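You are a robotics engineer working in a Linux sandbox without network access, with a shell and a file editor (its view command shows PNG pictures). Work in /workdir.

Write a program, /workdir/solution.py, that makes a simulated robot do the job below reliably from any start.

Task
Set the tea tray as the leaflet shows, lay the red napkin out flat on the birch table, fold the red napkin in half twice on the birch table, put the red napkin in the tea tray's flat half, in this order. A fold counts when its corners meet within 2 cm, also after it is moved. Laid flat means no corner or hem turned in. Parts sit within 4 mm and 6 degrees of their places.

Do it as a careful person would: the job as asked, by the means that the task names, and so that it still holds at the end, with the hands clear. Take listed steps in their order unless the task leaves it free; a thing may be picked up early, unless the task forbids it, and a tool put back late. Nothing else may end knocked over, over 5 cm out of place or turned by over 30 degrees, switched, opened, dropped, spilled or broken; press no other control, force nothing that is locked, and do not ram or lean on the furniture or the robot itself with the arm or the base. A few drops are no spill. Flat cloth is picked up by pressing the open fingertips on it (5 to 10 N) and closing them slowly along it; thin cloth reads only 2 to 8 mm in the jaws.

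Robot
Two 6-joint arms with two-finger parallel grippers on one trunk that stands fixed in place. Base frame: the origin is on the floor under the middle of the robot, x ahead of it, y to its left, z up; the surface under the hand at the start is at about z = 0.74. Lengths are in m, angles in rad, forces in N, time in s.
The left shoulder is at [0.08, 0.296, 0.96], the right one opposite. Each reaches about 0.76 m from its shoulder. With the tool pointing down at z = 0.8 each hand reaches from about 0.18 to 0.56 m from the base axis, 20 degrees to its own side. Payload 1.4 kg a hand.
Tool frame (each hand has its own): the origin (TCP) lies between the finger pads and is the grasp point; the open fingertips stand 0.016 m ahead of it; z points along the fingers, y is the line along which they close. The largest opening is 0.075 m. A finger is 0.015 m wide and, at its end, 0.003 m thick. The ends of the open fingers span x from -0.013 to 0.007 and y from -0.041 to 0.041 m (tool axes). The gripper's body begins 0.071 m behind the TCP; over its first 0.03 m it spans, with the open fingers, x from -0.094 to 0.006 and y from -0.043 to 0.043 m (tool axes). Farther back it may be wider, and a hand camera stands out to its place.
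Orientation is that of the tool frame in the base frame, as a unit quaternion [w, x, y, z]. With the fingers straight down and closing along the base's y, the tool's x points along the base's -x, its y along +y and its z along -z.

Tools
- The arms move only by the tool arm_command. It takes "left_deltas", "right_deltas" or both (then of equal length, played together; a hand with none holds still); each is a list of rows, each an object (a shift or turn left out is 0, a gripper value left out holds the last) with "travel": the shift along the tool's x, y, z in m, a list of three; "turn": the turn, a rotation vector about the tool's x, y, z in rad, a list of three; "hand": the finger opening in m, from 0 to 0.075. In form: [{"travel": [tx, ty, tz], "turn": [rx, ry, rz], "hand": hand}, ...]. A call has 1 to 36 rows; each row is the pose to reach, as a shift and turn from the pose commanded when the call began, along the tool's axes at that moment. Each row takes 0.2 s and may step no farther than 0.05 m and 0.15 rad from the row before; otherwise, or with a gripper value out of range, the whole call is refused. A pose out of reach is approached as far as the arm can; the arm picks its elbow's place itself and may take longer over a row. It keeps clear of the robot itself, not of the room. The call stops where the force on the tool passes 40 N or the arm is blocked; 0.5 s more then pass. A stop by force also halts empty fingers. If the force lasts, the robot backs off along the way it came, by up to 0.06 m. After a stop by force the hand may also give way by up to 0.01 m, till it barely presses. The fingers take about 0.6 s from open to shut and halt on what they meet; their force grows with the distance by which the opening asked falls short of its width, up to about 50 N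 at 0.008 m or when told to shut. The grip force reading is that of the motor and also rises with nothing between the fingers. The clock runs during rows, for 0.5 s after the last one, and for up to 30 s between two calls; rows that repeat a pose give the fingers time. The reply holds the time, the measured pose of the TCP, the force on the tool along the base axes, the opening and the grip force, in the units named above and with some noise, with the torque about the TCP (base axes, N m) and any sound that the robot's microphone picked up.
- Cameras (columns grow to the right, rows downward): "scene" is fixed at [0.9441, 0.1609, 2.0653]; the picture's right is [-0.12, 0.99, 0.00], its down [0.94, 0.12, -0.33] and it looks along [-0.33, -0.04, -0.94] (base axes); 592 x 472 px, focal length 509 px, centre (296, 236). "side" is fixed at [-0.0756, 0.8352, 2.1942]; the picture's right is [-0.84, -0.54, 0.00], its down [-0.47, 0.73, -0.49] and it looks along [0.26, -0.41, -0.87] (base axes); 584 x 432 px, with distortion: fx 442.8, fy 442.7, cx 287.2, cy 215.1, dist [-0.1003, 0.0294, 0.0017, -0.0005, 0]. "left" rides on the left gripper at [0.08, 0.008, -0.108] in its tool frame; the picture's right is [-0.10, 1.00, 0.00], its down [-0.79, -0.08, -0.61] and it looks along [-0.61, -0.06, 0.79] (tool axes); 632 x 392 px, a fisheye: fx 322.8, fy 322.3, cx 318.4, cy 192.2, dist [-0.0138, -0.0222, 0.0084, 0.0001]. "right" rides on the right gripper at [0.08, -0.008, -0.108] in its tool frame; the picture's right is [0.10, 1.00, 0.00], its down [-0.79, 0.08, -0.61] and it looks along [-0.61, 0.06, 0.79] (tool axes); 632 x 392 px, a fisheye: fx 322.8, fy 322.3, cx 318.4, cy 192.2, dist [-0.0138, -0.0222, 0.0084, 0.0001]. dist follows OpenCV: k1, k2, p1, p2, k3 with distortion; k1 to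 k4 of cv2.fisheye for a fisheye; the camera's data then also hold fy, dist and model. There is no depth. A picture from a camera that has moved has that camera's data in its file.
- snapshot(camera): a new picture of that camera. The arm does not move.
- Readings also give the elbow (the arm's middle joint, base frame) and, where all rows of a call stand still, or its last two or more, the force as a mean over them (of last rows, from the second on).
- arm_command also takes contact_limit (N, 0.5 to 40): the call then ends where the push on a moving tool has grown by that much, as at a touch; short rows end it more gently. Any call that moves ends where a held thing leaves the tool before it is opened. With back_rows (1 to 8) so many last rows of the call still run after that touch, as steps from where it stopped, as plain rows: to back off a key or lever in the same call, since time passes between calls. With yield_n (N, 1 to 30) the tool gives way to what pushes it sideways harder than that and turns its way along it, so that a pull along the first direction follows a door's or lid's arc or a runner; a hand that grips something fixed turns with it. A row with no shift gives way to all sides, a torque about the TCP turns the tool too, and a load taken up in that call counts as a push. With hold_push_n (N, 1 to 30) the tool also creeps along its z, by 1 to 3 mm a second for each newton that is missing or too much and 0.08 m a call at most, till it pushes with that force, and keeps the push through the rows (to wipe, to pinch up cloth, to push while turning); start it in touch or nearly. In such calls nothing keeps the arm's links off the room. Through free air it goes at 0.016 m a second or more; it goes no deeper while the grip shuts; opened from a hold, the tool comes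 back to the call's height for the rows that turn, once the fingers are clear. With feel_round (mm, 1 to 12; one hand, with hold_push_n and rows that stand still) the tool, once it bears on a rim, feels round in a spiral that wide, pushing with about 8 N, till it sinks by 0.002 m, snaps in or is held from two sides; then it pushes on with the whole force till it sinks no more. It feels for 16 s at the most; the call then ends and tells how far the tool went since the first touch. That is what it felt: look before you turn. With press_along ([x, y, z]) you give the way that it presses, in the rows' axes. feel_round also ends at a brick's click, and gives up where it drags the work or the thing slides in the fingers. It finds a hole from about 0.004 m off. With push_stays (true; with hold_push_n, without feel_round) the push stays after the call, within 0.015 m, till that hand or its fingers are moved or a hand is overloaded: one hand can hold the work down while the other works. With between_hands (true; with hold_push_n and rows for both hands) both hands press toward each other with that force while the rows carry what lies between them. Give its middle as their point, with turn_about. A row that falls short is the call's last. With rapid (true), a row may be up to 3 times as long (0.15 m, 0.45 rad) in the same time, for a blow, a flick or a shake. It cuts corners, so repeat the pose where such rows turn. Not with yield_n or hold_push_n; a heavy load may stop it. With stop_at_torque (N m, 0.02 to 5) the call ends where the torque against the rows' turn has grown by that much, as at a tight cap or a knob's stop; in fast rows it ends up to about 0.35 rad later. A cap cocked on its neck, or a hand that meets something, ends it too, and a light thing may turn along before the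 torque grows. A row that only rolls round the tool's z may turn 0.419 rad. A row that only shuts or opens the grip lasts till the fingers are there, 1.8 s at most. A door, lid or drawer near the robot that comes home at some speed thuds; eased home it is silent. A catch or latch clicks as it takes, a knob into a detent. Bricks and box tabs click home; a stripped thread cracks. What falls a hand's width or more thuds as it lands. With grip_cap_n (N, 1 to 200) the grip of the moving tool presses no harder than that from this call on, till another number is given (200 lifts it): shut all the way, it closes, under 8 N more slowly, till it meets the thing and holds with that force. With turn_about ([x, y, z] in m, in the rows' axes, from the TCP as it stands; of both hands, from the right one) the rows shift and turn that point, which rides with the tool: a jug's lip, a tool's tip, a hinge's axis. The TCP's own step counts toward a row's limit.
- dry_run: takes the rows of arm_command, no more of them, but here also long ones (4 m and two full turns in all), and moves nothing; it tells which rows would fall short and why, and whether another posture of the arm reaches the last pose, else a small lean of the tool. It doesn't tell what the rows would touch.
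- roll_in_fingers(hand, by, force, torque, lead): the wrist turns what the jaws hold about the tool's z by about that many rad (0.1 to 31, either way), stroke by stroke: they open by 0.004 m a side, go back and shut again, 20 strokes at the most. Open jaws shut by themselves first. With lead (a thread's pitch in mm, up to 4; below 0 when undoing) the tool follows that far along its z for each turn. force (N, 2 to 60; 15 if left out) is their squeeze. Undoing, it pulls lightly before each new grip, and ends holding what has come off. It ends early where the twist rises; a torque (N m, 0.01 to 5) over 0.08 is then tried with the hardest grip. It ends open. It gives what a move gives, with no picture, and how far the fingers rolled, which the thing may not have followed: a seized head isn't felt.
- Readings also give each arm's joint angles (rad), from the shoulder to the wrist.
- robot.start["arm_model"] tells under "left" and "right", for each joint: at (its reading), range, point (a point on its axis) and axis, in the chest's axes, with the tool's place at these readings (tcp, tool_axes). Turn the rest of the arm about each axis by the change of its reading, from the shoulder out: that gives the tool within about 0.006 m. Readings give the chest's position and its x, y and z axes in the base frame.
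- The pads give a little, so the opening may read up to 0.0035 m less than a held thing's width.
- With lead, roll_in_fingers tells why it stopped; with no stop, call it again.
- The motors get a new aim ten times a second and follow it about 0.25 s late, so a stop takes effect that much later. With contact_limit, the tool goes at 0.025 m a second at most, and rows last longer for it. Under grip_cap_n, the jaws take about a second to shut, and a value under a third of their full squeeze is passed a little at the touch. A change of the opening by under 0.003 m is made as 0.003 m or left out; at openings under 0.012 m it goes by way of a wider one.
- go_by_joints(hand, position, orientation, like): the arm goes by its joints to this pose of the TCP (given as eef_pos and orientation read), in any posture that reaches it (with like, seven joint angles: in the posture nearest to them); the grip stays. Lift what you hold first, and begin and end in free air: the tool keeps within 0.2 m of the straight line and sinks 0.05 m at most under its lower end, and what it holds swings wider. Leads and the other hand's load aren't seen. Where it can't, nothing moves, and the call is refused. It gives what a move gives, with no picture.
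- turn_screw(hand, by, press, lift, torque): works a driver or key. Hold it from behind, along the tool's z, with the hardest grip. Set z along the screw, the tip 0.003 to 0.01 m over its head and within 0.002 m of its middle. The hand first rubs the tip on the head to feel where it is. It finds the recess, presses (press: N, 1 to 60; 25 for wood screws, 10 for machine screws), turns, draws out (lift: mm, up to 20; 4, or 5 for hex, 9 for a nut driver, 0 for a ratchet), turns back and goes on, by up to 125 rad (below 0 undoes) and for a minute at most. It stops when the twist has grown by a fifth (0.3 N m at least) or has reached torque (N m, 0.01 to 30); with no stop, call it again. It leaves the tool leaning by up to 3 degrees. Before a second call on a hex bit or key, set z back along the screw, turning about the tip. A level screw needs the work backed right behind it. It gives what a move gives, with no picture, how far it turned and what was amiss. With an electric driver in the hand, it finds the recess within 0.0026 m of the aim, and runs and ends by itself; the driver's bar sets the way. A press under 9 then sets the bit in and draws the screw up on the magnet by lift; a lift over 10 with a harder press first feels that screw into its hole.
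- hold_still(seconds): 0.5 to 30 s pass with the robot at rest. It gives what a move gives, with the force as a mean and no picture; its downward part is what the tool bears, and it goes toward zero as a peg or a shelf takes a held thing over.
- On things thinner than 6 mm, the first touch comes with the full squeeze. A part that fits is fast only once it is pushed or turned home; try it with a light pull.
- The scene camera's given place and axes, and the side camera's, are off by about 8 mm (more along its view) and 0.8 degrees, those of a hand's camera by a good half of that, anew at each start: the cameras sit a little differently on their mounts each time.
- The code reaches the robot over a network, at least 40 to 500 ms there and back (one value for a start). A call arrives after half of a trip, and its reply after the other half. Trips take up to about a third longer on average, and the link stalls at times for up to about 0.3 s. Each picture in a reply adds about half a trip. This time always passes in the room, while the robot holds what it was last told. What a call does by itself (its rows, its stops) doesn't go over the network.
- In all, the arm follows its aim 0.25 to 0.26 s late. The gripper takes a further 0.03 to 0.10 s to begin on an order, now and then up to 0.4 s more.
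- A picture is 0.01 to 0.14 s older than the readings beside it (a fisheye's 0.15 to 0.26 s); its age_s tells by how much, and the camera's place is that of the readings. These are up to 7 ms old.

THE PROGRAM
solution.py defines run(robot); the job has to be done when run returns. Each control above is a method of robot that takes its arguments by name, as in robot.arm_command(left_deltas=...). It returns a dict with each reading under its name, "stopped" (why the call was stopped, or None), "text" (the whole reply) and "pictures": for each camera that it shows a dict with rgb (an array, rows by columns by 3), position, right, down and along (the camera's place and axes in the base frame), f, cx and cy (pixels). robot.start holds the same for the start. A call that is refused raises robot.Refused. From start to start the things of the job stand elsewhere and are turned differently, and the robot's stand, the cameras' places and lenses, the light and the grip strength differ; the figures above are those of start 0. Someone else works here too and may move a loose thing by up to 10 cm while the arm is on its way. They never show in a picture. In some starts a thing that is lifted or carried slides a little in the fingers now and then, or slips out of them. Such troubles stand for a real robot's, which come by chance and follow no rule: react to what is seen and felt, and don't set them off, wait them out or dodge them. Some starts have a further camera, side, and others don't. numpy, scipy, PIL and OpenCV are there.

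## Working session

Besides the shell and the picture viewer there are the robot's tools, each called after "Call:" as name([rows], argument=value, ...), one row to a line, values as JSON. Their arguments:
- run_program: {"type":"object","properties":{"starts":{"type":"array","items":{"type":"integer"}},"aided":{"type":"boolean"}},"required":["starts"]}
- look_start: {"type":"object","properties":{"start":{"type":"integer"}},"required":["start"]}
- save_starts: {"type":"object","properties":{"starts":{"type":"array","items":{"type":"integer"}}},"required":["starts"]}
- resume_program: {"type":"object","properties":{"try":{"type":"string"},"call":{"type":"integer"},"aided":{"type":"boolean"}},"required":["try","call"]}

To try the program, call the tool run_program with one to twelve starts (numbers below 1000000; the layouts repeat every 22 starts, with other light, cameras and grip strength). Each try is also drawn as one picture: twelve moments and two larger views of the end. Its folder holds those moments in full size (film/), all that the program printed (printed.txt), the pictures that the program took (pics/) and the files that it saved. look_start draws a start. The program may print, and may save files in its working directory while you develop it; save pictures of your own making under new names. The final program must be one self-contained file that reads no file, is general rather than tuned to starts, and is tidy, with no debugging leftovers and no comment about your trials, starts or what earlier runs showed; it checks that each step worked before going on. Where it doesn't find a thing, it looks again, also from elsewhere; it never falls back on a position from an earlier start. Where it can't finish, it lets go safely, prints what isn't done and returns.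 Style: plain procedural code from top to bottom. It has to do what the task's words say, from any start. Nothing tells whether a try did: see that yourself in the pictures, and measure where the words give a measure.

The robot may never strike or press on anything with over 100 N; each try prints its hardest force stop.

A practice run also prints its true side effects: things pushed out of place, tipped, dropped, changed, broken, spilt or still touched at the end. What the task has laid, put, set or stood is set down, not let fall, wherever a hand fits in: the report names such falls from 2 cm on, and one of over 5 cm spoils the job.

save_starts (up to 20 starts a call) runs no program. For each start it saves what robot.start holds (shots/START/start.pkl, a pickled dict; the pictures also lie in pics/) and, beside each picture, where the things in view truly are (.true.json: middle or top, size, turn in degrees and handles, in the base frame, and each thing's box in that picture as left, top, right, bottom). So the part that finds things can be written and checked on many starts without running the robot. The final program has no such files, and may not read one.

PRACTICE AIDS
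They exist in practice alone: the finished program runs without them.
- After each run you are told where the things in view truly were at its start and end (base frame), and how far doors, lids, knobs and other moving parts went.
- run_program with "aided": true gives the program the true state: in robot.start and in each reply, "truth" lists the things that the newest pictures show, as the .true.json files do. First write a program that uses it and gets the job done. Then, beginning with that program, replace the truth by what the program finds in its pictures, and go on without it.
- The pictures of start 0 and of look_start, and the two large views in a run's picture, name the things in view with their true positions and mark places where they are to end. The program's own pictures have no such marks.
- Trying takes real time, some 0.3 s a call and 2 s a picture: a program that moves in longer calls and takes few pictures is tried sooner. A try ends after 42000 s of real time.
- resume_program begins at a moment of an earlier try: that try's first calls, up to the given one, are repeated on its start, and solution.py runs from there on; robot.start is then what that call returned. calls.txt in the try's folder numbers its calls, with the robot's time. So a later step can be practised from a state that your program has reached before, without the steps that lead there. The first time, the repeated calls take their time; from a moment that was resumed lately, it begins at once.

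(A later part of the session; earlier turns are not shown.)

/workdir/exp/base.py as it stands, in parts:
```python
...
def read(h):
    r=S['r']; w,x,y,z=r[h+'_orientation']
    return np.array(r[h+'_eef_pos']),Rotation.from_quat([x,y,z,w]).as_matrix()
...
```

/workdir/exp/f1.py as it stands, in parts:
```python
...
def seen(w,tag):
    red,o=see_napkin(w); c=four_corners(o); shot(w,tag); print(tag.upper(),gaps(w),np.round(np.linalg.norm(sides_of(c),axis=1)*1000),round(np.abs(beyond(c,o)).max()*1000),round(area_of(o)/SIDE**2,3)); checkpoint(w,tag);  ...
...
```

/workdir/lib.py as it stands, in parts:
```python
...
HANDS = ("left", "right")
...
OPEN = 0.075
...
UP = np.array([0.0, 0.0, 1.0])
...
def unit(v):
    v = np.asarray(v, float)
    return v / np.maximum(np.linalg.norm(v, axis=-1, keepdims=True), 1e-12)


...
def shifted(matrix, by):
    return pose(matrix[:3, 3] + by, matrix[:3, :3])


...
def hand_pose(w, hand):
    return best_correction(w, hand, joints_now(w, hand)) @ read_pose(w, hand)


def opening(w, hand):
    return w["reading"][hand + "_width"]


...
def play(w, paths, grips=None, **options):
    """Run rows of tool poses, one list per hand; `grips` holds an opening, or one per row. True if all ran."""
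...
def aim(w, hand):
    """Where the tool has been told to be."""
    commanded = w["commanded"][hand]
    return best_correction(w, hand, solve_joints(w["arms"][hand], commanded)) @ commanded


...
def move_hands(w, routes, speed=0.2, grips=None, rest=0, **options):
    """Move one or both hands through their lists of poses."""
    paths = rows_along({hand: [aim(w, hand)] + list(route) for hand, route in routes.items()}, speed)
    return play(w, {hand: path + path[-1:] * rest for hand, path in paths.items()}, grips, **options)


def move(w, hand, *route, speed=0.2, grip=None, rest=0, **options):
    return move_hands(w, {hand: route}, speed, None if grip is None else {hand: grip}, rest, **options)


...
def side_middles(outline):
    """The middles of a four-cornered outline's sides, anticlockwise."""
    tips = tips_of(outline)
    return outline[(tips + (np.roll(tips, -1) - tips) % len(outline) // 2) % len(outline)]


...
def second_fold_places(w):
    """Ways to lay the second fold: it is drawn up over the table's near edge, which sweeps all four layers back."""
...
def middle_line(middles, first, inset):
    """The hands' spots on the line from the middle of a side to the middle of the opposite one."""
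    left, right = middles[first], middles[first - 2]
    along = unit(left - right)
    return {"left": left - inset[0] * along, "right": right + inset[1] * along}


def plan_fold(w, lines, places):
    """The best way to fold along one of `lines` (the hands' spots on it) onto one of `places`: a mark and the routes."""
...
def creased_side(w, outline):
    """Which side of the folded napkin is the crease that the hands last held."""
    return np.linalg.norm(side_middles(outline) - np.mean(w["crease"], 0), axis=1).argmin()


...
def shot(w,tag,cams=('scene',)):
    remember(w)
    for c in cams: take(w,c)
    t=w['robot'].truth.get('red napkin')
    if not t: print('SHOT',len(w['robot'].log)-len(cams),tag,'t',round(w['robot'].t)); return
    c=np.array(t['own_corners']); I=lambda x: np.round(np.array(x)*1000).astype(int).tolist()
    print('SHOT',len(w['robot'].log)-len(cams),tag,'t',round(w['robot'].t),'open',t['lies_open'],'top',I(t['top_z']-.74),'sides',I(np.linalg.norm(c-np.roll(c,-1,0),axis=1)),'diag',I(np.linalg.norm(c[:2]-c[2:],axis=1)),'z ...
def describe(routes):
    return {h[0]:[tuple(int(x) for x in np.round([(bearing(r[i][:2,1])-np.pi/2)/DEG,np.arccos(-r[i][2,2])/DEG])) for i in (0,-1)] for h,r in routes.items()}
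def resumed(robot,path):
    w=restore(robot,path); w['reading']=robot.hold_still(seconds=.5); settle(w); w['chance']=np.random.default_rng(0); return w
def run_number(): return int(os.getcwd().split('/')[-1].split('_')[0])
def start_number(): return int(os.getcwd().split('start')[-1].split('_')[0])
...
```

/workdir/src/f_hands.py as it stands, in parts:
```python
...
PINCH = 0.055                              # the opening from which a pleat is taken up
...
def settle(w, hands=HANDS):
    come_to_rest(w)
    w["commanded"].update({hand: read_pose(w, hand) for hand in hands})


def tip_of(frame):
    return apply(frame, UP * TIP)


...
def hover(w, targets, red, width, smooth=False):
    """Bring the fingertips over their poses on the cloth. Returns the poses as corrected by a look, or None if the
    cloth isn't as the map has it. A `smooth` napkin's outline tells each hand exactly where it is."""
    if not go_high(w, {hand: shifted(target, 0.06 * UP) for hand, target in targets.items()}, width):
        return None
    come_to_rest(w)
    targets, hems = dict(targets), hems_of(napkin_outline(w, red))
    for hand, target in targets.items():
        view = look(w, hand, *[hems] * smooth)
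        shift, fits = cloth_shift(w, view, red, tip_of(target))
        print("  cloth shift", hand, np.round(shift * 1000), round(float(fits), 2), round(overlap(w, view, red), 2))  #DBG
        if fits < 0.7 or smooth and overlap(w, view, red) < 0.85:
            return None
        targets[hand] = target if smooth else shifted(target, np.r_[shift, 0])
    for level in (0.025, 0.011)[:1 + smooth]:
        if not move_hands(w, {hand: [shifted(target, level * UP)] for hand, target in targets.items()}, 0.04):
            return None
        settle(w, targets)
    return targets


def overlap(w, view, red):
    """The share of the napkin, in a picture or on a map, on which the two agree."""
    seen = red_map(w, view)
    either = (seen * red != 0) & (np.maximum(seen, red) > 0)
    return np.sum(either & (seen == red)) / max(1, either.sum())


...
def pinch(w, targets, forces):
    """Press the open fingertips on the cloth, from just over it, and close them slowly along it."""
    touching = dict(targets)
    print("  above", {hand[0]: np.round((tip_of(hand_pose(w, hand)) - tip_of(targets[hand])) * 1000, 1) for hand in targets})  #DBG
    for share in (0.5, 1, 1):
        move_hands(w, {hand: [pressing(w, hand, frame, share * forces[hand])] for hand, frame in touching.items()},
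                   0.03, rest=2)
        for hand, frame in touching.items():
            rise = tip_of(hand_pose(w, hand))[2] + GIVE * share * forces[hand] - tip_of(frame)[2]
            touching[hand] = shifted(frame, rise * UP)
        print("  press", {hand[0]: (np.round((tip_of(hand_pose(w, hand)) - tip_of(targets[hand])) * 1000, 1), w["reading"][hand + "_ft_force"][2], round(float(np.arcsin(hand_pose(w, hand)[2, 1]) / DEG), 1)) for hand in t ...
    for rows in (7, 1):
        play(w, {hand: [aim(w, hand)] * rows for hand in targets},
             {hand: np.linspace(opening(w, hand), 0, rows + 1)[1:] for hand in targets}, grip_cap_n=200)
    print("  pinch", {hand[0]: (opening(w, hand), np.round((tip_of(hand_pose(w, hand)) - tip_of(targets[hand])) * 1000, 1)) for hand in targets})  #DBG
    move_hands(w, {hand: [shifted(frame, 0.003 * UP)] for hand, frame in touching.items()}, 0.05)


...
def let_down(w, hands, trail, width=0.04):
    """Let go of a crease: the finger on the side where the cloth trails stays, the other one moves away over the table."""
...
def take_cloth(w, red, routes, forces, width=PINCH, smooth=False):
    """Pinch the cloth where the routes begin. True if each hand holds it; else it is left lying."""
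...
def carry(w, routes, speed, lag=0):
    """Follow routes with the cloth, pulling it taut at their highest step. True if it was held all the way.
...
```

```bash
cd /workdir && cat src_dev.py exp/f1.py exp/k4.py build.py; cat cl.py; diff src_bak9/g_lay.py src/g_lay.py
```

```text
# ---- dev wrapper
import pickle, sys, os, traceback, time
np.set_printoptions(precision=4,suppress=True,linewidth=170)
class Logged:
    def __init__(s,robot): s.r=robot; s.start=robot.start; s.Refused=robot.Refused; s.log=[('start',{},dict(robot.start))]; s.truth={}; s.states={}; s.note(robot.start); s.t=0
    def note(s,r):
        for t in r.get('truth') or []: s.truth[t['name']]=t
        s.t=r.get('t',getattr(s,'t',0))
    def __getattr__(s,name):
        def call(**kw):
            r=getattr(s.r,name)(**kw); s.log.append((name,kw,r)); s.note(r)
            x=[l[:230] for l in r['text'].split('\n') if not l.startswith(('left_','right_','chest','t:','left joints allow','right joints allow','taken','stops so far','head pan'))]
            if x: print('  !!',len(s.log)-1,r.get('t'),x[0][:32]+' (contact)' if 'changed by as much as was asked' in x[0] else x)
            return r
        return call
def checkpoint(w,tag):
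    pickle.dump({k:v for k,v in w.items() if k!='robot'},open(f'w_{tag}.pkl','wb')); print('CHECKPOINT',tag,'call',len(w['robot'].log)-1,'t',w['robot'].t)
def remember(w):
    if hasattr(w['robot'],'states'): w['robot'].states[len(w['robot'].log)]=pickle.dumps({k:v for k,v in w.items() if k not in('robot','reading')})
def restore(robot,path):
    w=pickle.load(open(path,'rb')); w['robot']=robot; return w
def truth(w,name):
    t=getattr(w['robot'],'truth',{}).get(name)
    return t and ((t['centre'],t['tilt']) if name in PARTS else t)
def tcorners(w):
    T=w['robot'].truth; tb=T['birch table']['top']
    return apply(on_table(w['places']['table'])@inverse(on_table(np.r_[tb[:2],0])),T['red napkin']['own_corners'])
def shot(w,tag,cams=('scene',)):
    remember(w)
    for c in cams: take(w,c)
    t=w['robot'].truth.get('red napkin')
    if not t: print('SHOT',len(w['robot'].log)-len(cams),tag,'t',round(w['robot'].t)); return
    c=np.array(t['own_corners']); I=lambda x: np.round(np.array(x)*1000).astype(int).tolist()
    print('SHOT',len(w['robot'].log)-len(cams),tag,'t',round(w['robot'].t),'open',t['lies_open'],'top',I(t['top_z']-.74),'sides',I(np.linalg.norm(c-np.roll(c,-1,0),axis=1)),'diag',I(np.linalg.norm(c[:2]-c[2:],axis=1)),'z',I(c[:,2]-.74),'w',I([opening(w,'left')*10,opening(w,'right')*10]))
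def describe(routes):
    return {h[0]:[tuple(int(x) for x in np.round([(bearing(r[i][:2,1])-np.pi/2)/DEG,np.arccos(-r[i][2,2])/DEG])) for i in (0,-1)] for h,r in routes.items()}
def resumed(robot,path):
    w=restore(robot,path); w['reading']=robot.hold_still(seconds=.5); settle(w); w['chance']=np.random.default_rng(0); return w
def run_number(): return int(os.getcwd().split('/')[-1].split('_')[0])
def start_number(): return int(os.getcwd().split('start')[-1].split('_')[0])
_run=run
def run(robot):
    out=sys.stdout; sys.stdout=open('dbg.txt','w',buffering=1); robot=Logged(robot)
    try: _run(robot)
    except Exception: traceback.print_exc(file=sys.stdout); print('CRASH',traceback.format_exc()[-300:],file=out)
    finally:
        for e in robot.log:
            for p in (e[2].get('pictures') or {}).values():
                if isinstance(p.get('rgb'),np.ndarray): p['jpg']=None
        pickle.dump(robot.log,open('log.pkl','wb')); pickle.dump(robot.states,open('states.pkl','wb')); sys.stdout=out
def gaps(w):
    c=tcorners(w); return ' '.join(f'{i}{j}:{int(np.linalg.norm(c[i]-c[j])*1000)}' for i in range(4) for j in range(i))
def seen(w,tag):
    red,o=see_napkin(w); c=four_corners(o); shot(w,tag); print(tag.upper(),gaps(w),np.round(np.linalg.norm(sides_of(c),axis=1)*1000),round(np.abs(beyond(c,o)).max()*1000),round(area_of(o)/SIDE**2,3)); checkpoint(w,tag); return red,o
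def cloth(w,stage=0,kind=0):
    if stage<1:
        r=lay_flat(w); checkpoint(w,'flat'); print('RESULT',bool(r))
        if not r: return
    if stage<2:
        for _ in range(2):
            red,o=see_napkin(w)
            if area_of(o)<.9*SIDE**2 or first_fold(w,red,o): break
            print('FAILED fold1')
    if stage<3:
        for _ in range(2):
            red,o=seen(w,'fold1')
            if area_of(o)>.7*SIDE**2: return
            if area_of(o)<.45*SIDE**2 or second_fold(w,red,o): break
            print('FAILED fold2')
    for _ in range(2):
        red,o=seen(w,'fold2')
        if area_of(o)>.4*SIDE**2: return
        if put_in_tray(w,red,o,kind): break
        print('FAILED tray')
    take(w,'left'); seen(w,'tray')
def run_all(robot):
    w=make_world(robot); views=calibrate(w)
    try: set_tray(w,views)
    except RuntimeError as e: print('PARTS FAILED',e)
    park(w); checkpoint(w,'parts'); cloth(w,0,[0,1,0,1,2][start_number()%5])
def begin(robot):
    w=make_world(robot); views=calibrate(w)
    for n in PARTS:
        t=robot.truth.get(n)
        if t: w['parts'][n]=pose(np.array(t['centre'])-UP*height(n)/2+np.r_[w['places']['table'][:2]-robot.truth['birch table']['top'][:2],0])
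    return w
def cycle(w):
    r=lay_flat(w); checkpoint(w,'flat'); print('RESULT',bool(r))
    if not r: return False
    for _ in range(3):
        red,o=see_napkin(w)
        if area_of(o)<.9*SIDE**2 or first_fold(w,red,o): break
        print('FAILED fold1')
    for _ in range(3):
        red,o=seen(w,'fold1'); c=four_corners(o)
        if not .45<area_of(o)/SIDE**2<.55 or np.abs(beyond(c,o)).max()>.02: return True
        if second_fold(w,red,o): break
        print('FAILED fold2')
    seen(w,'fold2'); return True
def run(robot):
    w=begin(robot)
    if cycle(w) and w['robot'].t<900:
        for _ in range(2):
            red,o=see_napkin(w); a=area_of(o); c=four_corners(o); k=np.linalg.norm(c-w['crease'][0],axis=1).argmax()
            shake_out(w,red,c[k]+.06*unit(c[k-2]-c[k]))
            red,o=see_napkin(w); shot(w,'shaken')
            if abs(area_of(o)/a-1)>.03 or np.abs(beyond(four_corners(o),o)).max()>.015: break
        cycle(w)
#!/usr/bin/env python3
import sys,glob
final='--final' in sys.argv; extra=[a for a in sys.argv[1:] if not a.startswith('--')]
s=''.join(open(f).read() for f in sorted(glob.glob('src/*.py')))
if final: s=''.join(l for l in s.splitlines(True) if not l.rstrip().endswith('#DBG')).rstrip()+'\n'
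else:
    open('lib.py','w').write(s+'\ndef run(robot): pass\n'*('def run(' not in s)+open('src_dev.py').read())
    s+=''.join(open(f).read() for f in extra)+open('src_dev.py').read()
compile(s,'solution.py','exec')
if '--lib' not in sys.argv: open('solution.py','w').write(s)
# condensed cloth log: cl.py RUN [starts]
import sys,glob,re
for d in sorted(glob.glob(f'runs/{sys.argv[1]}_start*')):
    if len(sys.argv)>2 and d.split('start')[-1] not in sys.argv[2].split(','): continue
    out=[]; op=''
    for l in open(d+'/dbg.txt'):
        if l.startswith('SHOT') and ' open ' in l: op=l.split()[6]
        if l.startswith('FLAT'): out.append((re.findall(r"'(\w+)'",l) or ['-'])[0][:3]+op[-3:].replace('1.0','*'))
        elif l.startswith(('RESULT','FAILED','PARTS FAILED','Trace')): out.append(l.strip())
        elif l.startswith(('FOLD','TRAY')): out.append('\n     '+re.sub(r'\.(?=[ \]])','',' '.join(l.split())))
        elif l.startswith(('  fold','  to tray')): out.append(re.sub(r"['{} ]",'',l.strip()))
    print(d[5:],' '.join(out))
5,9c5,7
< CORNER = 0.0226                            # a corner is pinched this far in, along its diagonal
< HELD = 0.028                               # the fingertips then hold the cloth this far from both hems
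< MIDDLE = -0.285                            # the napkin is worked on this far from the table's middle line
< LAYING = [(0.1, 0, 0.05), (0.4, 0.1, 0.17), (0.7, 0.2, 0.26), (1, 0.3, 0.29), (1, 0.225, 0.21), (1, 0.15, 0.135),
<           (1, 0.075, 0.065), (1, 0, 0.008)]
---
> MIDDLE = -0.295                            # the napkin is worked on this far from the table's middle line
> LAYING = [(0.1, 0, 0.05), (0.4, 0.1, 0.16), (0.7, 0.2, 0.23), (1, 0.31, 0.255), (1, 0.23, 0.18), (1, 0.15, 0.1),
>           (1, 0.075, 0.035), (1, 0, 0)]
47,56c45,47
< def flat_places(w):
<     """Where the napkin can lie flat and be folded: (worth, its middle, its direction)."""
<     places = []
<     for ahead, aside, angle in grid((0.02, 0.01), (0.03, 0.015), (10 * DEG, 10 * DEG)) + (0.195, -0.305, 0):
<         middle = table_spot(w, ahead, aside)
<         things, edges = free_room(w, rim_of(middle, angle, (SIDE / 2, SIDE / 2)))
<         if things > 0.035 and edges > 0.012:
<             worth = crease_mark(w, middle, angle, SIDE / 2 - 0.018) - 8 * max(0, 0.05 - things) - 8 * max(0, 0.03 - edges)
<             places.append((worth - abs(angle) + 0.5 * aside, middle, angle))
<     return sorted(places, key=lambda place: -place[0])[:8]
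---
> def tipped(trail, angle):
>     """The rotation vector that tilts fingers which point down toward a direction."""
>     return angle * np.cross(np.r_[toward(trail), 0], UP)
59,61c50,53
< def plan_lay(w, spots, inward, places):
<     """The best way to lay the napkin by two corners of a hem, whichever hand takes which: a mark and the routes."""
<     plans = []
---
> def plan_lay(w, spots, closings):
>     """The best way to hang the napkin up by spots on two opposite hems, whichever hand takes which, and to draw it over
>     the table till the part above the hands is past the near edge: a mark and the routes."""
>     plans, ahead = [], w["places"]["table"][2]
64,68c56,61
<         across = bearing(taken["left"] - taken["right"]) - np.pi / 2
<         choices = [(worth - 0.3 * (hands != HANDS), crease_spots(middle - (SIDE / 2 - HELD) * toward(angle), angle, SIDE / 2 - HELD),
<                     {"left": angle - np.pi / 4, "right": angle + np.pi / 4}, wrapped(angle - across), toward(angle), 0, LAYING)
<                    for worth, middle, angle in places]
<         plans.append(plan_carry(w, taken, dict(zip(hands, inward)), choices, (2, 1, 3)))
---
>         turn = wrapped(ahead - bearing(taken["left"] - taken["right"]) + np.pi / 2)
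>         choices = [(-0.3 * (hands != HANDS) - 3 * abs(aside) - 0.3 * abs(tip_over),
>                     crease_spots(table_spot(w, -0.012, MIDDLE + aside), ahead, SIDE / 2 - 0.015),
>                     {hand: ahead for hand in HANDS}, turn, toward(ahead), tipped(ahead, tip_over), LAYING)
>                    for aside, tip_over in grid((0.02, 0.02), (30 * DEG, 15 * DEG))]
>         plans.append(plan_carry(w, taken, dict(zip(hands, closings)), choices, (4, 1, 1), 0.032))
73c66
<     """Hang the napkin up by two corners and draw it down onto the table. False if they couldn't be taken."""
---
>     """Hang the napkin up and draw it down onto the table. False if it couldn't be taken."""
77c70
<     slack = {hand: route[:1] + [shifted(step, -0.02 * side * along * (index > 0)) for index, step in enumerate(route[1:])]
---
>     slack = {hand: route[:1] + [shifted(step, -0.02 * side * along) for step in route[1:]]
80,84c73,74
<     settle(w)
<     for hand, side in zip(HANDS, (1, -1)):
<         closing, ways = unit(aim(w, hand)[:2, 1]), np.array([side * along[:2], turned(along[:2], np.pi / 2)])
<         open_on_table(w, hand, (PINCH / 2 * np.abs(ways @ closing) + 0.008) @ ways)
<     withdraw(w, HANDS)
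---
>     shot(w, "laid", HANDS)  #DBG
>     withdraw(w, HANDS, 0.03)
166,171c156,166
< def lay_by_best_hem(w, red, outline, places, inset):
<     """Lay the napkin by one of the hems that its outline suggests. False if none could be taken."""
<     inward, best = corner_marks(outline)[1], (-np.inf, None)
<     for mark, *ends in likely_hems(outline)[:4]:
<         worth, routes = plan_lay(w, outline[ends] + inset * toward(inward[ends]), inward[ends], places)
<         print("  hem", round(mark, 2), np.round(table_coords(w, outline[ends]), 2).tolist(), round(worth, 2), routes and describe(routes))  #DBG
---
> def lay_by_best_hem(w, red, outline, inset):
>     """Lay the napkin by one of the hems that its outline suggests. False if none could be taken.
> 
>     The fingers take the hems on either side of it, clear of the corners, whose tips would stay bent.
>     """
>     best = (-np.inf, None)
>     for mark, first, second in likely_hems(outline)[:4]:
>         stretches = outline[(np.array([[first], [second]]) + np.outer((-1, 1), np.arange(12, 39))) % len(outline)]
>         closings = bearing(stretches[:, -1] - stretches[:, 0])
>         worth, routes = plan_lay(w, stretches.mean(1) + inset * toward(closings + (-np.pi / 2, np.pi / 2)), closings)
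>         print("  hem", round(mark, 2), np.round(table_coords(w, outline[[first, second]]), 2).tolist(), round(worth, 2), routes and describe(routes))  #DBG
173c168
<             best = max(best, (max(worth - places[0][0], -1) + 4 * mark, routes), key=lambda plan: plan[0])
---
>             best = max(best, (max(worth, -1) + 4 * mark, routes), key=lambda plan: plan[0])
176a172,185
> def shake_out(w, red, spot):
>     """Lift the napkin by its top layer at a spot, so that its folds fall open, and draw it down again."""
>     trails = w["places"]["table"][2] + np.array([-45, 45]) * DEG
>     choices = [(0, table_spot(w, 0.09, MIDDLE - 0.15 * np.sin(trail)), trail) for trail in trails]
>     steps = [(0.1, 0, 0.05), (0.5, 0.12, 0.2), (1, 0.24, 0.3), (1, 0.12, 0.15), (1, 0, 0)]
>     _, routes = max((plan_carry(w, {hand: spot}, {hand: 0}, [(worth, {hand: end}, {hand: 0}, 0, toward(trail), 0 * UP, steps)
>                                                              for worth, end, trail in choices], (0, 0.3, 1), 0.015)
>                      for hand in HANDS), key=lambda plan: plan[0])
>     print("  shake", round(_, 2), routes and describe(routes))  #DBG
>     if routes and take_cloth(w, red, routes, {hand: 6 for hand in routes}):
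>         carry(w, routes, 0.15)
>         withdraw(w, list(routes), 0.03)
> 
> 
180c189
<     for _ in range(16):
---
>     for _ in range(20):
204c213
<             done.append("lay" if lay_by_best_hem(w, red, outline, flat_places(w), CORNER + 0.005 * ("miss" in since)) else "miss")
---
>             done.append("lay" if lay_by_best_hem(w, red, outline, 0.015 + 0.006 * ("miss" in since)) else "miss")
```

```bash
cd /workdir && for s in 198 201 207 208 218; do echo == $s; grep -n -A16 "^FOLD1" runs/054_start$s/dbg.txt | grep -v CHECKPOINT | cut -c1-220 | sed 's/array//g; s/  */ /g' | head -40; done | head -150; cat t55.py
```

```text
== 198
62:FOLD1 10:304 20:316 21:14 30:10 31:298 32:311 [154. 316. 152. 307.] 7 0.494
64- fold 0.8 {'l': [(-53, 30), (-90, 41)], 'r': [(-233, 30), (90, 41)]}
65- look 149 [ 0. 0. 0.74 136. ] [ 0.6 0.8 0.8 7.1 -2.5 0.9 0. 0. 0. 0. 0. ]
66- cloth shift left [ 2. -0.] 0.94 0.92
67- look 150 [ 0.99 191. 0.77 152. ] [-0.7 1.2 1.7 -2.5 -2. 3.1 -0.5 0.3 -1.7 0. 0. ]
68- cloth shift right [-0. 2.] 0.99 0.92
69- above {'l': ([ 1. , 0.4, 10.8]), 'r': ([-1.3, -1.4, 11.4])}
70- press {'l': (([-0.4, -1.1, 0.3]), 13.7, -0.2), 'r': (([-2.4, -0.9, -2.4]), 8.3, 0.6)}
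71- press {'l': (([ 0.3, -2. , -0.3]), 17.2, -0.1), 'r': (([-2.8, -1. , -4.2]), 18.5, 0.5)}
72- press {'l': (([ 0.4, -2.1, -0.3]), 16.9, -0.0), 'r': (([-2.7, -0.8, -4.4]), 17.8, 0.6)}
73- pinch {'l': (0.0026, ([ 3.2, -5.6, 0.2])), 'r': (0.0015, ([-3.9, 2. , -4.5]))}
74-SHOT 165 hang t 367 open 0.12 top 196 sides [100, 144, 19, 31] diag [50, 127] z [20, 87, 1, 8] w [22, 15]
75-SHOT 175 fold2 t 387 open 0.28 top 36 sides [48, 112, 23, 49] diag [72, 91] z [1, 5, -14, -11] w [747, 747]
76-FOLD2 10:48 20:72 21:111 30:49 31:90 32:23 [153. 136. 196. 183.] 30 0.257
78- shake 1.0 {'l': [(-105, 0), (-105, 0)]}
== 201
63:FOLD1 10:309 20:317 21:10 30:4 31:307 32:315 [148. 313. 155. 312.] 6 0.492
65- fold 0.8 {'l': [(-75, 30), (-90, 41)], 'r': [(-255, 30), (90, 41)]}
66- look 151 [ 0. 0. 0.8 145. ] [-0. 0.8 2.6 0.5 2. 1. 0. 0. 0. 0. 0. ]
67- cloth shift left [ 4. -0.] 0.98 0.93
68- look 152 [ 0.9 26. 0.66 138. ] [ 1.8 1.9 2.4 -0.3 -1.9 5.3 -0.4 0.1 -1. 0. 0. ]
69- cloth shift right [2. 2.] 1.0 0.9
70- above {'l': ([-0.2, -0.1, 10.9]), 'r': ([ 0.3, -1.3, 11.4])}
71- press {'l': (([-1.6, 1.5, -1.9]), 7.9, -0.1), 'r': (([-0.6, 0.4, -0.5]), 13.5, 0.1)}
72- press {'l': (([-1.9, 1.8, -3.1]), 13.4, 0.2), 'r': (([-0.8, -0. , -1.7]), 18.8, 0.1)}
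73- press {'l': (([-2.1, 1.6, -3.4]), 13.8, 0.2), 'r': (([-0.9, -0. , -1.7]), 19.9, 0.1)}
74- !! 162 308.2 ['stopped in row 5 (right hand): the held thing left the tool; the commanded pose is now the measured one']
75- pinch {'l': (0.0019, ([ 3.7, -5.4, 0.2])), 'r': (0.0027, ([-4.1, 3.8, 1.3]))}
76-SHOT 166 hang t 316 open 0.09 top 193 sides [41, 30, 22, 26] diag [27, 20] z [41, 57, 31, 53] w [19, 21]
77- !! 171 324.9 ['left hand out of reach, approached as far as the arm can: row 3 (row 3: joint 4 at its end (1 is at the shoulder); short by 0.011 m and 0.0 rad)']
78-SHOT 177 fold2 t 339 open 0.27 top 21 sides [22, 18, 45, 10] diag [35, 31] z [1, 10, 1, 2] w [748, 750]
79-FOLD2 10:22 20:34 21:17 30:10 31:31 32:45 [173. 150. 152. 169.] 14 0.264
--
252:FOLD1 10:5 20:315 21:313 30:312 31:310 32:8 [148. 316. 155. 309.] 8 0.492
254- fold 0.8 {'l': [(-76, 30), (-90, 41)], 'r': [(-256, 30), (90, 41)]}
255- look 524 [ 0. 0. 0.59 109. ] [ 1.5 0.9 1.7 -1.1 -0.4 -0.7 0. 0. 0. 0. 0. ]
256- cloth shift left [ 4. -0.] 1.0 0.94
257- look 525 [ 0.75 21. 0.63 131. ] [ 2.6 1.3 2.4 -2.6 -0.9 2.1 -0.2 0. -1. 0. 0. ]
258- cloth shift right [2. 2.] 1.0 0.92
259- above {'l': ([-0.8, 0.4, 9. ]), 'r': ([ 0.7, 0.9, 11.6])}
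260- press {'l': (([-1.1, 1.7, -1.5]), 8.2, 0.0), 'r': (([-1.9, 0.7, -0.6]), 12.8, 0.2)}
261- press {'l': (([-0.8, 1.4, -2.8]), 13.9, -0.1), 'r': (([-2.4, -0.1, -2. ]), 20.7, 0.1)}
262- press {'l': (([-0.4, 1.7, -3. ]), 14.9, -0.1), 'r': (([-2.4, -0.1, -2. ]), 19.7, 0.1)}
263- !! 535 941.4 ['stopped in row 3 (right hand): the held thing left the tool; the commanded pose is now the measured one']
264- pinch {'l': (0.0021, ([ 1. , -3.5, -0. ])), 'r': (0.0017, ([0.4, 2.9, 0.5]))}
265-SHOT 539 hang t 949 open 0.12 top 196 sides [110, 48, 91, 35] diag [87, 126] z [39, 1, 15, 45] w [21, 17]
266- !! 544 958.5 ['left hand out of reach, approached as far as the arm can: row 3 (row 3: joint 4 at its end (1 is at the shoulder); short by 0.011 m and 0.0 rad)']
267-SHOT 550 fold2 t 972 open 0.31 top 38 sides [127, 39, 95, 1] diag [96, 126] z [1, -24, 2, 2] w [750, 750]
268-FOLD2 10:126 20:95 21:39 30:1 31:126 32:94 [146. 143. 253. 236.] 35 0.304
== 207
64:FOLD1 10:309 20:317 21:10 30:3 31:306 32:314 [150. 320. 160. 309.] 5 0.504
66- fold 0.8 {'l': [(-65, 30), (-90, 41)], 'r': [(-245, 20), (90, 36)]}
67- look 160 [ 0. 0. 0.69 131. ] [ 0.1 -1.6 7.1 16.1 -1.6 -1.4 0. 0. 0. 0. 0. ]
68- cloth shift left [ 2. -0.] 1.0 0.92
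69- look 161 [ 1. 89. 0.63 107. ] [ 3. -0.4 0.5 -2.8 -4.1 8. -0.5 0.2 -0.4 0. 0. ]
70- cloth shift right [-0. 2.] 1.0 0.93
71- above {'l': ([-1.2, 1.2, 9.7]), 'r': ([ 0.6, -0.2, 11. ])}
72- press {'l': (([-0.4, -2.6, 1.3]), 12.8, -0.2), 'r': (([-1. , -0. , 0.6]), 14.0, 0.4)}
73- press {'l': (([ 0.1, -3.9, 0.5]), 16.1, -0.2), 'r': (([-1.8, -0.5, -0.4]), 20.4, 0.4)}
74- press {'l': (([ 0.1, -3.9, 0.5]), 16.5, -0.2), 'r': (([-1.8, -0.5, -0.4]), 20.3, 0.4)}
75- pinch {'l': (0.0025, ([ 3.5, -7.9, 0.9])), 'r': (0.0084, ([-0.1, 1.2, -0.3]))}
76-SHOT 176 hang t 314 open 0.09 top 198 sides [49, 29, 19, 17] diag [35, 39] z [38, 66, 39, 37] w [25, 34]
77- !! 181 322.5 ['right hand out of reach, approached as far as the arm can: row 2 (row 2: joint 4 at its end (1 is at the shoulder); short by 0.008 m and 0.0 rad)']
78-SHOT 187 fold2 t 337 open 0.26 top 18 sides [20, 24, 6, 6] diag [5, 26] z [1, 10, 2, 1] w [750, 750]
79-FOLD2 10:20 20:5 21:24 30:6 31:25 32:6 [159. 165. 151. 159.] 5 0.259
== 208
68:FOLD1 10:308 20:316 21:7 30:6 31:302 32:310 [154. 313. 154. 315.] 3 0.503
70- fold 0.74 {'l': [(-58, 40), (-90, 41)], 'r': [(-238, 20), (90, 41)]}
71- look 176 [ 0. 0. 0.68 136. ] [-1.8 1.4 4.4 -4.7 4.8 -0.3 0. 0. 0. 0. 0. ]
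72- cloth shift left [ 2. -0.] 1.0 0.91
73- look 177 [ 0.99 151. 0.83 136. ] [ 2.8 1.9 2. -3.7 -5.2 3.7 -0.6 0.2 -0.1 0. 0. ]
74- cloth shift right [-0. 2.] 0.99 0.96
75- above {'l': ([-1.3, 1.1, 11. ]), 'r': ([-0.7, -0.9, 11.4])}
76- press {'l': (([-0.1, -1.6, -2.2]), 6.8, 0.0), 'r': (([-1.2, 0.4, -1.5]), 12.4, 0.4)}
77- press {'l': (([ 3.2, -3.4, -3.6]), 13.3, 0.3), 'r': (([-1.4, -0.5, -3.1]), 20.0, 0.3)}
78- press {'l': (([ 3.9, -3.6, -3.8]), 14.3, 0.3), 'r': (([-1.3, -0.7, -3.3]), 20.4, 0.3)}
79- pinch {'l': (0.0023, ([ 5.4, -6.6, -3.2])), 'r': (0.0087, ([-0.2, 0.6, -3.3]))}
80-SHOT 191 hang t 357 open 0.1 top 192 sides [31, 115, 36, 80] diag [113, 87] z [32, 43, -11, -6] w [19, 19]
81- !! 196 366.1 ['left hand out of reach, approached as far as the arm can: row 5 (row 5: joint 4 at its end (1 is at the shoulder); short by 0.01 m and 0.0 rad)']
82-SHOT 202 fold2 t 381 open 0.3 top 32 sides [11, 121, 42, 84] diag [124, 83] z [1, 2, -3, -7] w [745, 749]
83-FOLD2 10:11 20:124 21:121 30:84 31:82 32:42 [205. 253. 148. 145.] 53 0.289
== 218
76:FOLD1 10:310 20:313 21:7 30:2 31:311 32:314 [141. 312. 159. 305.] 13 0.482
78- fold 0.5 {'l': [(-49, 40), (-90, 41)], 'r': [(-229, 10), (90, 14)]}
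79- look 191 [ 0. 0. 0.57 114. ] [ 0.8 -0.7 -0.6 0.9 -4.6 -0.9 0. 0. 0. 0. 0. ]
80- cloth shift left [-0. -2.] 0.85 0.68
81-FAILED fold2
82-SHOT 195 fold1 t 358 open 0.49 top 19 sides [310, 8, 315, 2] diag [314, 311] z [2, 2, 1, 1] w [747, 747]
83:FOLD1 10:310 20:313 21:7 30:2 31:311 32:314 [141. 312. 159. 305.] 13 0.482
85- fold 0.5 {'l': [(-49, 40), (-90, 41)], 'r': [(-229, 10), (90, 14)]}
86- look 200 [ 0. 0. 0.57 116. ] [ 1.6 -0.5 -0.8 1.7 -0.2 -1.4 0. 0. 0. 0. 0. ]
87- cloth shift left [-0. -2.] 0.87 0.69
88-FAILED fold2
89-SHOT 204 fold1 t 386 open 0.49 top 19 sides [310, 8, 315, 2] diag [314, 311] z [2, 2, 1, 1] w [747, 747]
90:FOLD1 10:310 20:313 21:7 30:2 31:311 32:314 [142. 312. 159. 305.] 13 0.482
92- fold 0.5 {'l': [(-49, 40), (-90, 41)], 'r': [(-229, 10), (90, 14)]}
93- look 209 [ 0. 0. 0.54 111. ] [ 1.5 -0.8 -1. 1.3 -1.9 -1.5 0. 0. 0. 0. 0. ]
94- cloth shift left [-0. -2.] 0.85 0.68
95-FAILED fold2
96-SHOT 213 fold2 t 414 open 0.49 top 19 sides [310, 8, 315, 2] diag [314, 311] z [2, 2, 1, 1] w [747, 747]
97-FOLD2 10:310 20:313 21:7 30:2 31:311 32:314 [141. 312. 159. 306.] 13 0.482
99- shake 1.0 {'r': [(30, 0), (30, 0)]}
100- look 219 [ 0.85 92. 0.83 80. ] [ 3.4 -3.8 -2.8 9.9 0.6 0.7 -0. 0.3 1.3 0. 0. ]
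101- cloth shift right [-0. -0.] 0.98 0.94
102- above {'r': ([-3.6, -0.2, 26.2])}
103- press {'r': (([-1.7, -0.7, 0.6]), 7.8, 0.4)}
104- press {'r': (([-1.7, -0.7, 0.6]), 8.4, 0.4)}
105- press {'r': (([-1.8, -0.2, 0.5]), 8.2, 0.4)}
106- !! 226 432.1 ['stopped in row 3 (right hand): the held thing left the tool; the commanded pose is now the measured one']
# t55.py RUN_startK,.. tags : hand picture or top view (true corners) at SHOTs
from dv import *
import sys,dv
ims=[];L=[]
def top(w,v,T,left,res=.0013):
    tb=w['places']['table']; xs=tb[0]+np.arange(0.02,-.45,-res); ys=tb[1]+np.arange(left,left-.47,-res)
    im=np.clip(top_view(v,v['rgb'],xs,ys,.004),0,255).astype(np.uint8).copy()
    P=lambda p:(int((ys[0]-p[1])/res),int((xs[0]-p[0])/res))
    if 'red napkin' in T:
        c=apply(on_table(tb)@inverse(on_table(np.r_[T['birch table']['top'][:2],0])),T['red napkin']['own_corners'])
        for i,p in enumerate(c):
            cv2.circle(im,P(p),2,(0,255,255),-1); cv2.putText(im,str(i),np.add(P(p),[(-12,-4),(4,-4),(4,12),(-12,12)][i]).tolist(),0,.45,(0,255,255),1)
    return im
for d in sum([sorted(glob.glob(f'runs/{r}*')) for r in sys.argv[1].split(',')],[]):
    run=d[5:]; log=load(run)
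    for l in open(d+'/dbg.txt'):
        if l.startswith('SHOT') and l.split()[2] in sys.argv[2].split(','):
            c=int(l.split()[1]); w=state(run,c); tag=l.split()[2]
            while c<len(log) and log[c][0]=='snapshot':
                v=view_at(w,log,c); c+=1
                if v['name'] in HANDS: im=cv2.resize(np.uint8(255*(v['rgb'][:,120:512]/255)**.75),(362,362),interpolation=cv2.INTER_AREA)
                else: im=top(w,v,v['truth'],.37 if tag=='tray' else -.03)
                ims.append(im); L.append(f'{run[:3]} {run[9:]} {tag}')
                if v['name'] not in HANDS: break
    dv._L.clear()
sheet(ims,'a',int(sys.argv[3]) if len(sys.argv)>3 else 4,float(sys.argv[4]) if len(sys.argv)>4 else 1,L)
```

```bash
cd /workdir && python3 t55.py 054_start198,054_start201,054_start207,054_start208 fold1,fold2 4 1 && python3 -c "
import cv2; print(cv2.imread('v/a.png').shape)"
```

```text
(1086, 1448, 3)
```

View /workdir/v/a.png

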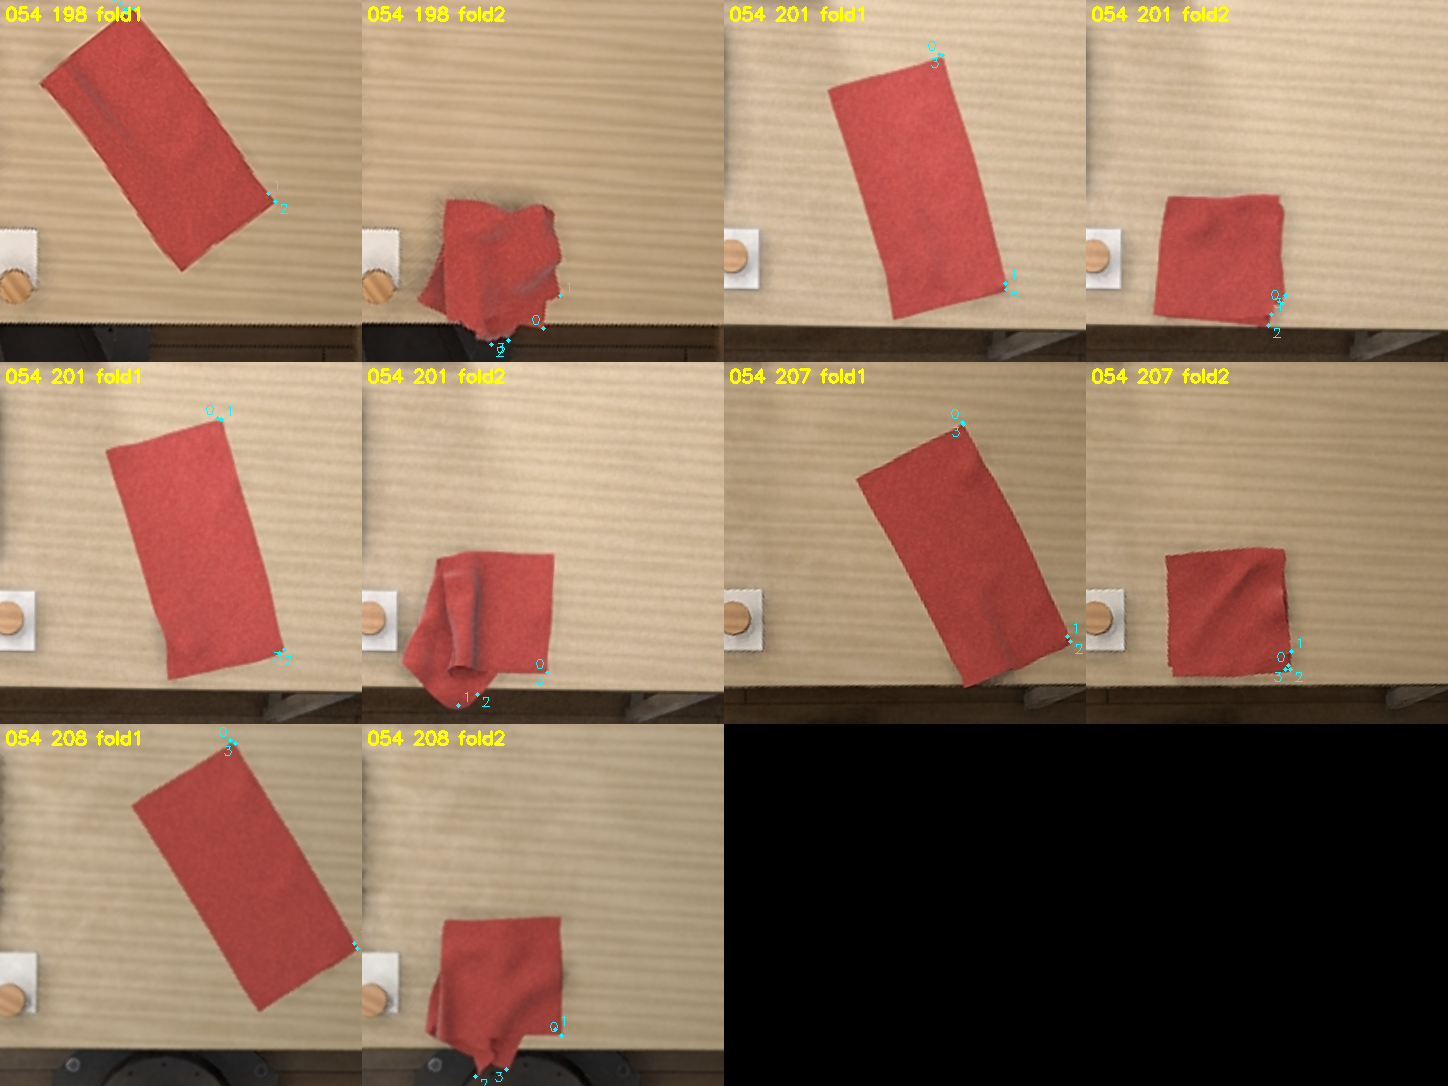

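```bash
cd /workdir && grep -H "CHECKPOINT fold1\|CHECKPOINT flat " runs/054_start{198,201,207,208,218,211,206}/dbg.txt | sed 's/runs\///; s/\/dbg.txt//' ; cat exp/k2.py; cat dv.py | head -80; sed -n '/^def look/,/^def /p' src/d_parts.py; sed -n '/^def park/,/^def /p;/^def high_route/,/^def /p' src/*.py
```

```text
054_start198:CHECKPOINT flat call 110 t 250.3
054_start198:CHECKPOINT fold1 call 145 t 320.2
054_start201:CHECKPOINT flat call 111 t 216.6
054_start201:CHECKPOINT fold1 call 146 t 278.3
054_start201:CHECKPOINT flat call 482 t 844.6
054_start201:CHECKPOINT fold1 call 519 t 912.4
054_start207:CHECKPOINT flat call 119 t 207.4
054_start207:CHECKPOINT fold1 call 155 t 269.7
054_start207:CHECKPOINT flat call 352 t 553.4
054_start208:CHECKPOINT flat call 134 t 243.1
054_start208:CHECKPOINT fold1 call 170 t 311.9
054_start218:CHECKPOINT flat call 150 t 264.5
054_start218:CHECKPOINT fold1 call 186 t 329.6
054_start218:CHECKPOINT fold1 call 195 t 357.6
054_start218:CHECKPOINT fold1 call 204 t 385.9
054_start218:CHECKPOINT flat call 464 t 816.6
054_start211:CHECKPOINT flat call 185 t 337.2
054_start211:CHECKPOINT fold1 call 220 t 403.1
054_start211:CHECKPOINT fold1 call 229 t 429.5
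054_start211:CHECKPOINT fold1 call 238 t 456.0
054_start211:CHECKPOINT flat call 446 t 851.2
054_start211:CHECKPOINT fold1 call 482 t 919.2
054_start206:CHECKPOINT flat call 118 t 247.7
054_start206:CHECKPOINT fold1 call 139 t 301.3
def run(robot):
    w=resumed(robot,'/workdir/runs/049_start185/w_fold2.pkl')
    red,o=seen(w,'fold2'); kind=[(.025,.07),(.018,.07),(.025,.2),(.03,.045)][(run_number()-51)%4]; print(kind)
    print(put_in_tray(w,red,o,*kind)); take(w,'left'); seen(w,'tray')
import pickle,cv2,numpy as np,glob,json
from lib import *
from tl import sheet
np.set_printoptions(precision=4,suppress=True,linewidth=170)
def load(run): return pickle.load(open(glob.glob(f'runs/{run}/log.pkl')[0],'rb'))
def world(run,tag):
    return pickle.load(open(f'runs/{run}/w_{tag}.pkl','rb'))
class One:
    def __init__(s,r): s.r=r; s.log=[]
    def snapshot(s,camera): return s.r
def view_at(w,log,i):
    j=max(k for k in range(i) if 'left_eef_pos' in log[k][2])
    w['reading']=log[j][2]; w['robot']=One(log[i][2])
    v=take(w,log[i][1]['camera']); v['call']=i; v['truth']={t['name']:t for t in log[i][2].get('truth') or []}
    return v
def views(w,log,names=None):
    return [view_at(w,log,i) for i,e in enumerate(log) if e[0]=='snapshot' and (names is None or e[1]['camera'] in names)]
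def draw(view,outline,good=None,scale=2,camera=None,im=None,color=None):
    if im is None: im=cv2.resize(np.clip(view['rgb'],0,255).astype(np.uint8),None,fx=scale,fy=scale,interpolation=cv2.INTER_CUBIC)
    px=project(view,outline[:,:3],camera)
    for k,p in enumerate(px):
        if abs(p).max()<3000:
            c=color or ((0,255,0) if good is None or good[k] else (255,0,255))
            cv2.circle(im,tuple(np.round(((p+.5)*scale-.5)*16).astype(int)),16,c,-1,cv2.LINE_AA,4)
    return im
def alltruth(log):
    T={}
    for e in log:
        for t in e[2].get('truth') or []: T.setdefault(t['name'],t)
    return T
import io,contextlib
def quiet(f,*a,**k):
    o=io.StringIO()
    with contextlib.redirect_stdout(o): r=f(*a,**k)
    return r,o.getvalue()
_L={}
def state(run,c):
    if run not in _L: _L[run]=load(run),pickle.load(open(f'runs/{run}/states.pkl','rb'))
    log,S=_L[run]; w=pickle.loads(S[c]); j=max(k for k in range(c) if 'left_eef_pos' in log[k][2]); w['reading']=log[j][2]; w['robot']=One(log[c][2])
    w['robot'].truth={t['name']:t for t in log[c][2].get('truth') or []}
    return w
def calls(run):
    if run not in _L: _L[run]=load(run),pickle.load(open(f'runs/{run}/states.pkl','rb'))
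    return sorted(_L[run][1])
def overlay(w,v,name,frame=None,size=200,scale=2):
    f=w['parts'][name] if frame is None else frame
    o=part_outline(name,f,v['pose'][:3,3]); o=o[~hidden(o[:,:3],v['pose'][:3,3],drums_of({name:f}))]
    vv=dict(v,rgb=255*(v['rgb']/255)**.7); im=draw(vv,o,scale=scale,color=(255,0,255))
    c=project(v,apply(f,UP*height(name)/2))
    return cv2.getRectSubPix(im,(int(size*scale),int(size*scale)),tuple(float(a) for a in c*scale))
def look(w, hand, *marks):
    """A picture of a hand's camera; the furniture in it corrects the hand's pose and the tray's place."""
    remember(w)  #DBG
    view = take(w, hand)
    starts = [np.eye(4), inverse(view["pose"]) @ w["local"][hand] @ view["pose"]]
    x, found = max((fit_room(w, view, start, list(marks)) for start in starts), key=lambda result: agreement(result[1])[1])
    if found[0][0].sum() > 80 and agreement(found[:1])[0] < 0.4:
        place, share = search_tray(view, w["places"]["tray"])
        print("  tray moved?", place, w["places"]["tray"], share)  #DBG
        if share > 0.5:
            move_tray(w, place)
            x, found = fit_room(w, view, starts[0], list(marks))
    print("  look", len(w["robot"].log) - 1, np.round([agreement([one]) for one in found], 2).ravel(), np.round(x * 1000, 1))  #DBG
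    if agreement(found)[0] > 0.35:
        w["local"][hand] = view["pose"] @ small_motion(x[:6]) @ inverse(view["pose"])
        move_tray(w, w["places"]["tray"] + x[6:9])
        w["parts"].update({name: shifted(w["parts"][name], np.r_[x[9:], 0]) for name in w["set"][-1:]})
    return dict(view, pose=w["local"][hand] @ view["pose"])


def search_tray(view, around):
def park(w, hands=HANDS):
    """Take hands up and out to their own sides."""
    rests = {hand: pose((0.22, side * 0.46, 1.0), tool(side * 45 * DEG, 0)) for hand, side in zip(HANDS, (1, -1))}
    return go_high(w, {hand: rests[hand] for hand in hands}, OPEN, 0.92)


def calibration_poses(w):
def high_route(w, hand, target, level=TRAVEL_Z):
    """Poses that lead up over all that stands on the table, across by the joints, and down to a pose."""
    arm, corners = w["arms"][hand], [shifted(end, UP * max(0, level - end[2, 3])) for end in (aim(w, hand), target)]
    for index, corner in enumerate(corners):
        drawn_back = [corner @ pose((0, 0, -back)) for back in np.arange(0, 0.1, 0.01)]
        corners[index] = max(drawn_back, key=lambda end: min(0.05, joint_room(w, hand, end)))
    first, last = (np.clip(solve_joints(arm, as_read(w, hand, end)), *(arm["range"] + (0.08, -0.08)).T) for end in corners)
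    across = [best_correction(w, hand, q) @ forward(arm, q)[0] for q in np.linspace(first, last, 7)]
    return [shifted(step, UP * max(0, level - 0.02 - step[2, 3])) for step in across] + [target]


def travel(w, hand, target, **options):
```

```bash
cd /workdir && cp -r src src_bak10 && python3 - <<'E'
s=open('src/f_hands.py').read()
old=s[s.index("    for rows in (7, 1):"):s.index('    print("  pinch", ')]
new='''    pressed, wide = {hand: [aim(w, hand)] for hand in targets}, opening(w, list(targets)[0])
    for width in np.r_[np.linspace(wide, 0, 8)[1:], 0]:
        play(w, pressed, {hand: width for hand in targets}, grip_cap_n=200)
'''
s=s.replace(old,new)
s=s.replace("smooth and overlap(w, view, red) < 0.85","smooth and overlap(w, view, red) < 0.6")
open('src/f_hands.py','w').write(s)
E
cat > exp/m1.py <<'E'
STATE={207:'054_start207',208:'054_start208',198:'054_start198',218:'054_start218',201:'054_start201'}
def finish(w,routes,lag=0):
    done=carry(w,routes,.1,lag)
    w["crease"]=[tip_of(hand_pose(w,hand))[:2] for hand in HANDS]
    let_down(w,HANDS,(tip_of(routes["left"][-2])-tip_of(routes["left"][-1]))[:2])
    seen(w,'fold2')
def ridge(w,red,o,inset,lift,force):
    line=middle_line(side_middles(o),creased_side(w,o),(.012,inset))
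    mark,routes=plan_fold(w,[line],second_fold_places(w)); print('  fold',round(mark,2),routes and describe(routes))
    T=hover(w,{h:r[0] for h,r in routes.items()},red,PINCH,True)
    move(w,'right',shifted(T['right'],.035*UP),speed=.05,grip=OPEN)
    pinch(w,{'left':T['left']},{'left':9})
    to=unit(T['right'][:3,3]-T['left'][:3,3]); up=lift*UP+to*lift**2/.3
    move(w,'left',shifted(T['left'],up),speed=.04,rest=2)
    shot(w,'ridge',HANDS)
    move(w,'right',shifted(T['right'],.011*UP),speed=.04); settle(w,['right'])
    pinch(w,{'right':T['right']},{'right':force})
    shot(w,'took',HANDS)
    move_hands(w,{h:[shifted(T[h],(lift+.005)*UP)] for h in HANDS},.04)
    finish(w,routes)
def plain(w,red,o,inset,force):
    line=middle_line(side_middles(o),creased_side(w,o),(.012,inset))
    mark,routes=plan_fold(w,[line],second_fold_places(w)); print('  fold',round(mark,2),routes and describe(routes))
    take_cloth(w,red,routes,{'left':9,'right':force},smooth=True); shot(w,'took',HANDS)
    finish(w,routes)
def run(robot):
    w=resumed(robot,'/workdir/runs/%s/w_fold1.pkl'%STATE[start_number()])
    red,o=seen(w,'fold1')
    f,*a=[(ridge,.045,.04,3),(ridge,.03,.025,6),(plain,.008,26)][(run_number()-55)%3]; print(f.__name__,a)
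    f(w,red,o,*a)
E
./build.py exp/f1.py exp/m1.py && ls runs | tail -2
```

```text
054_start217
054_start218
```

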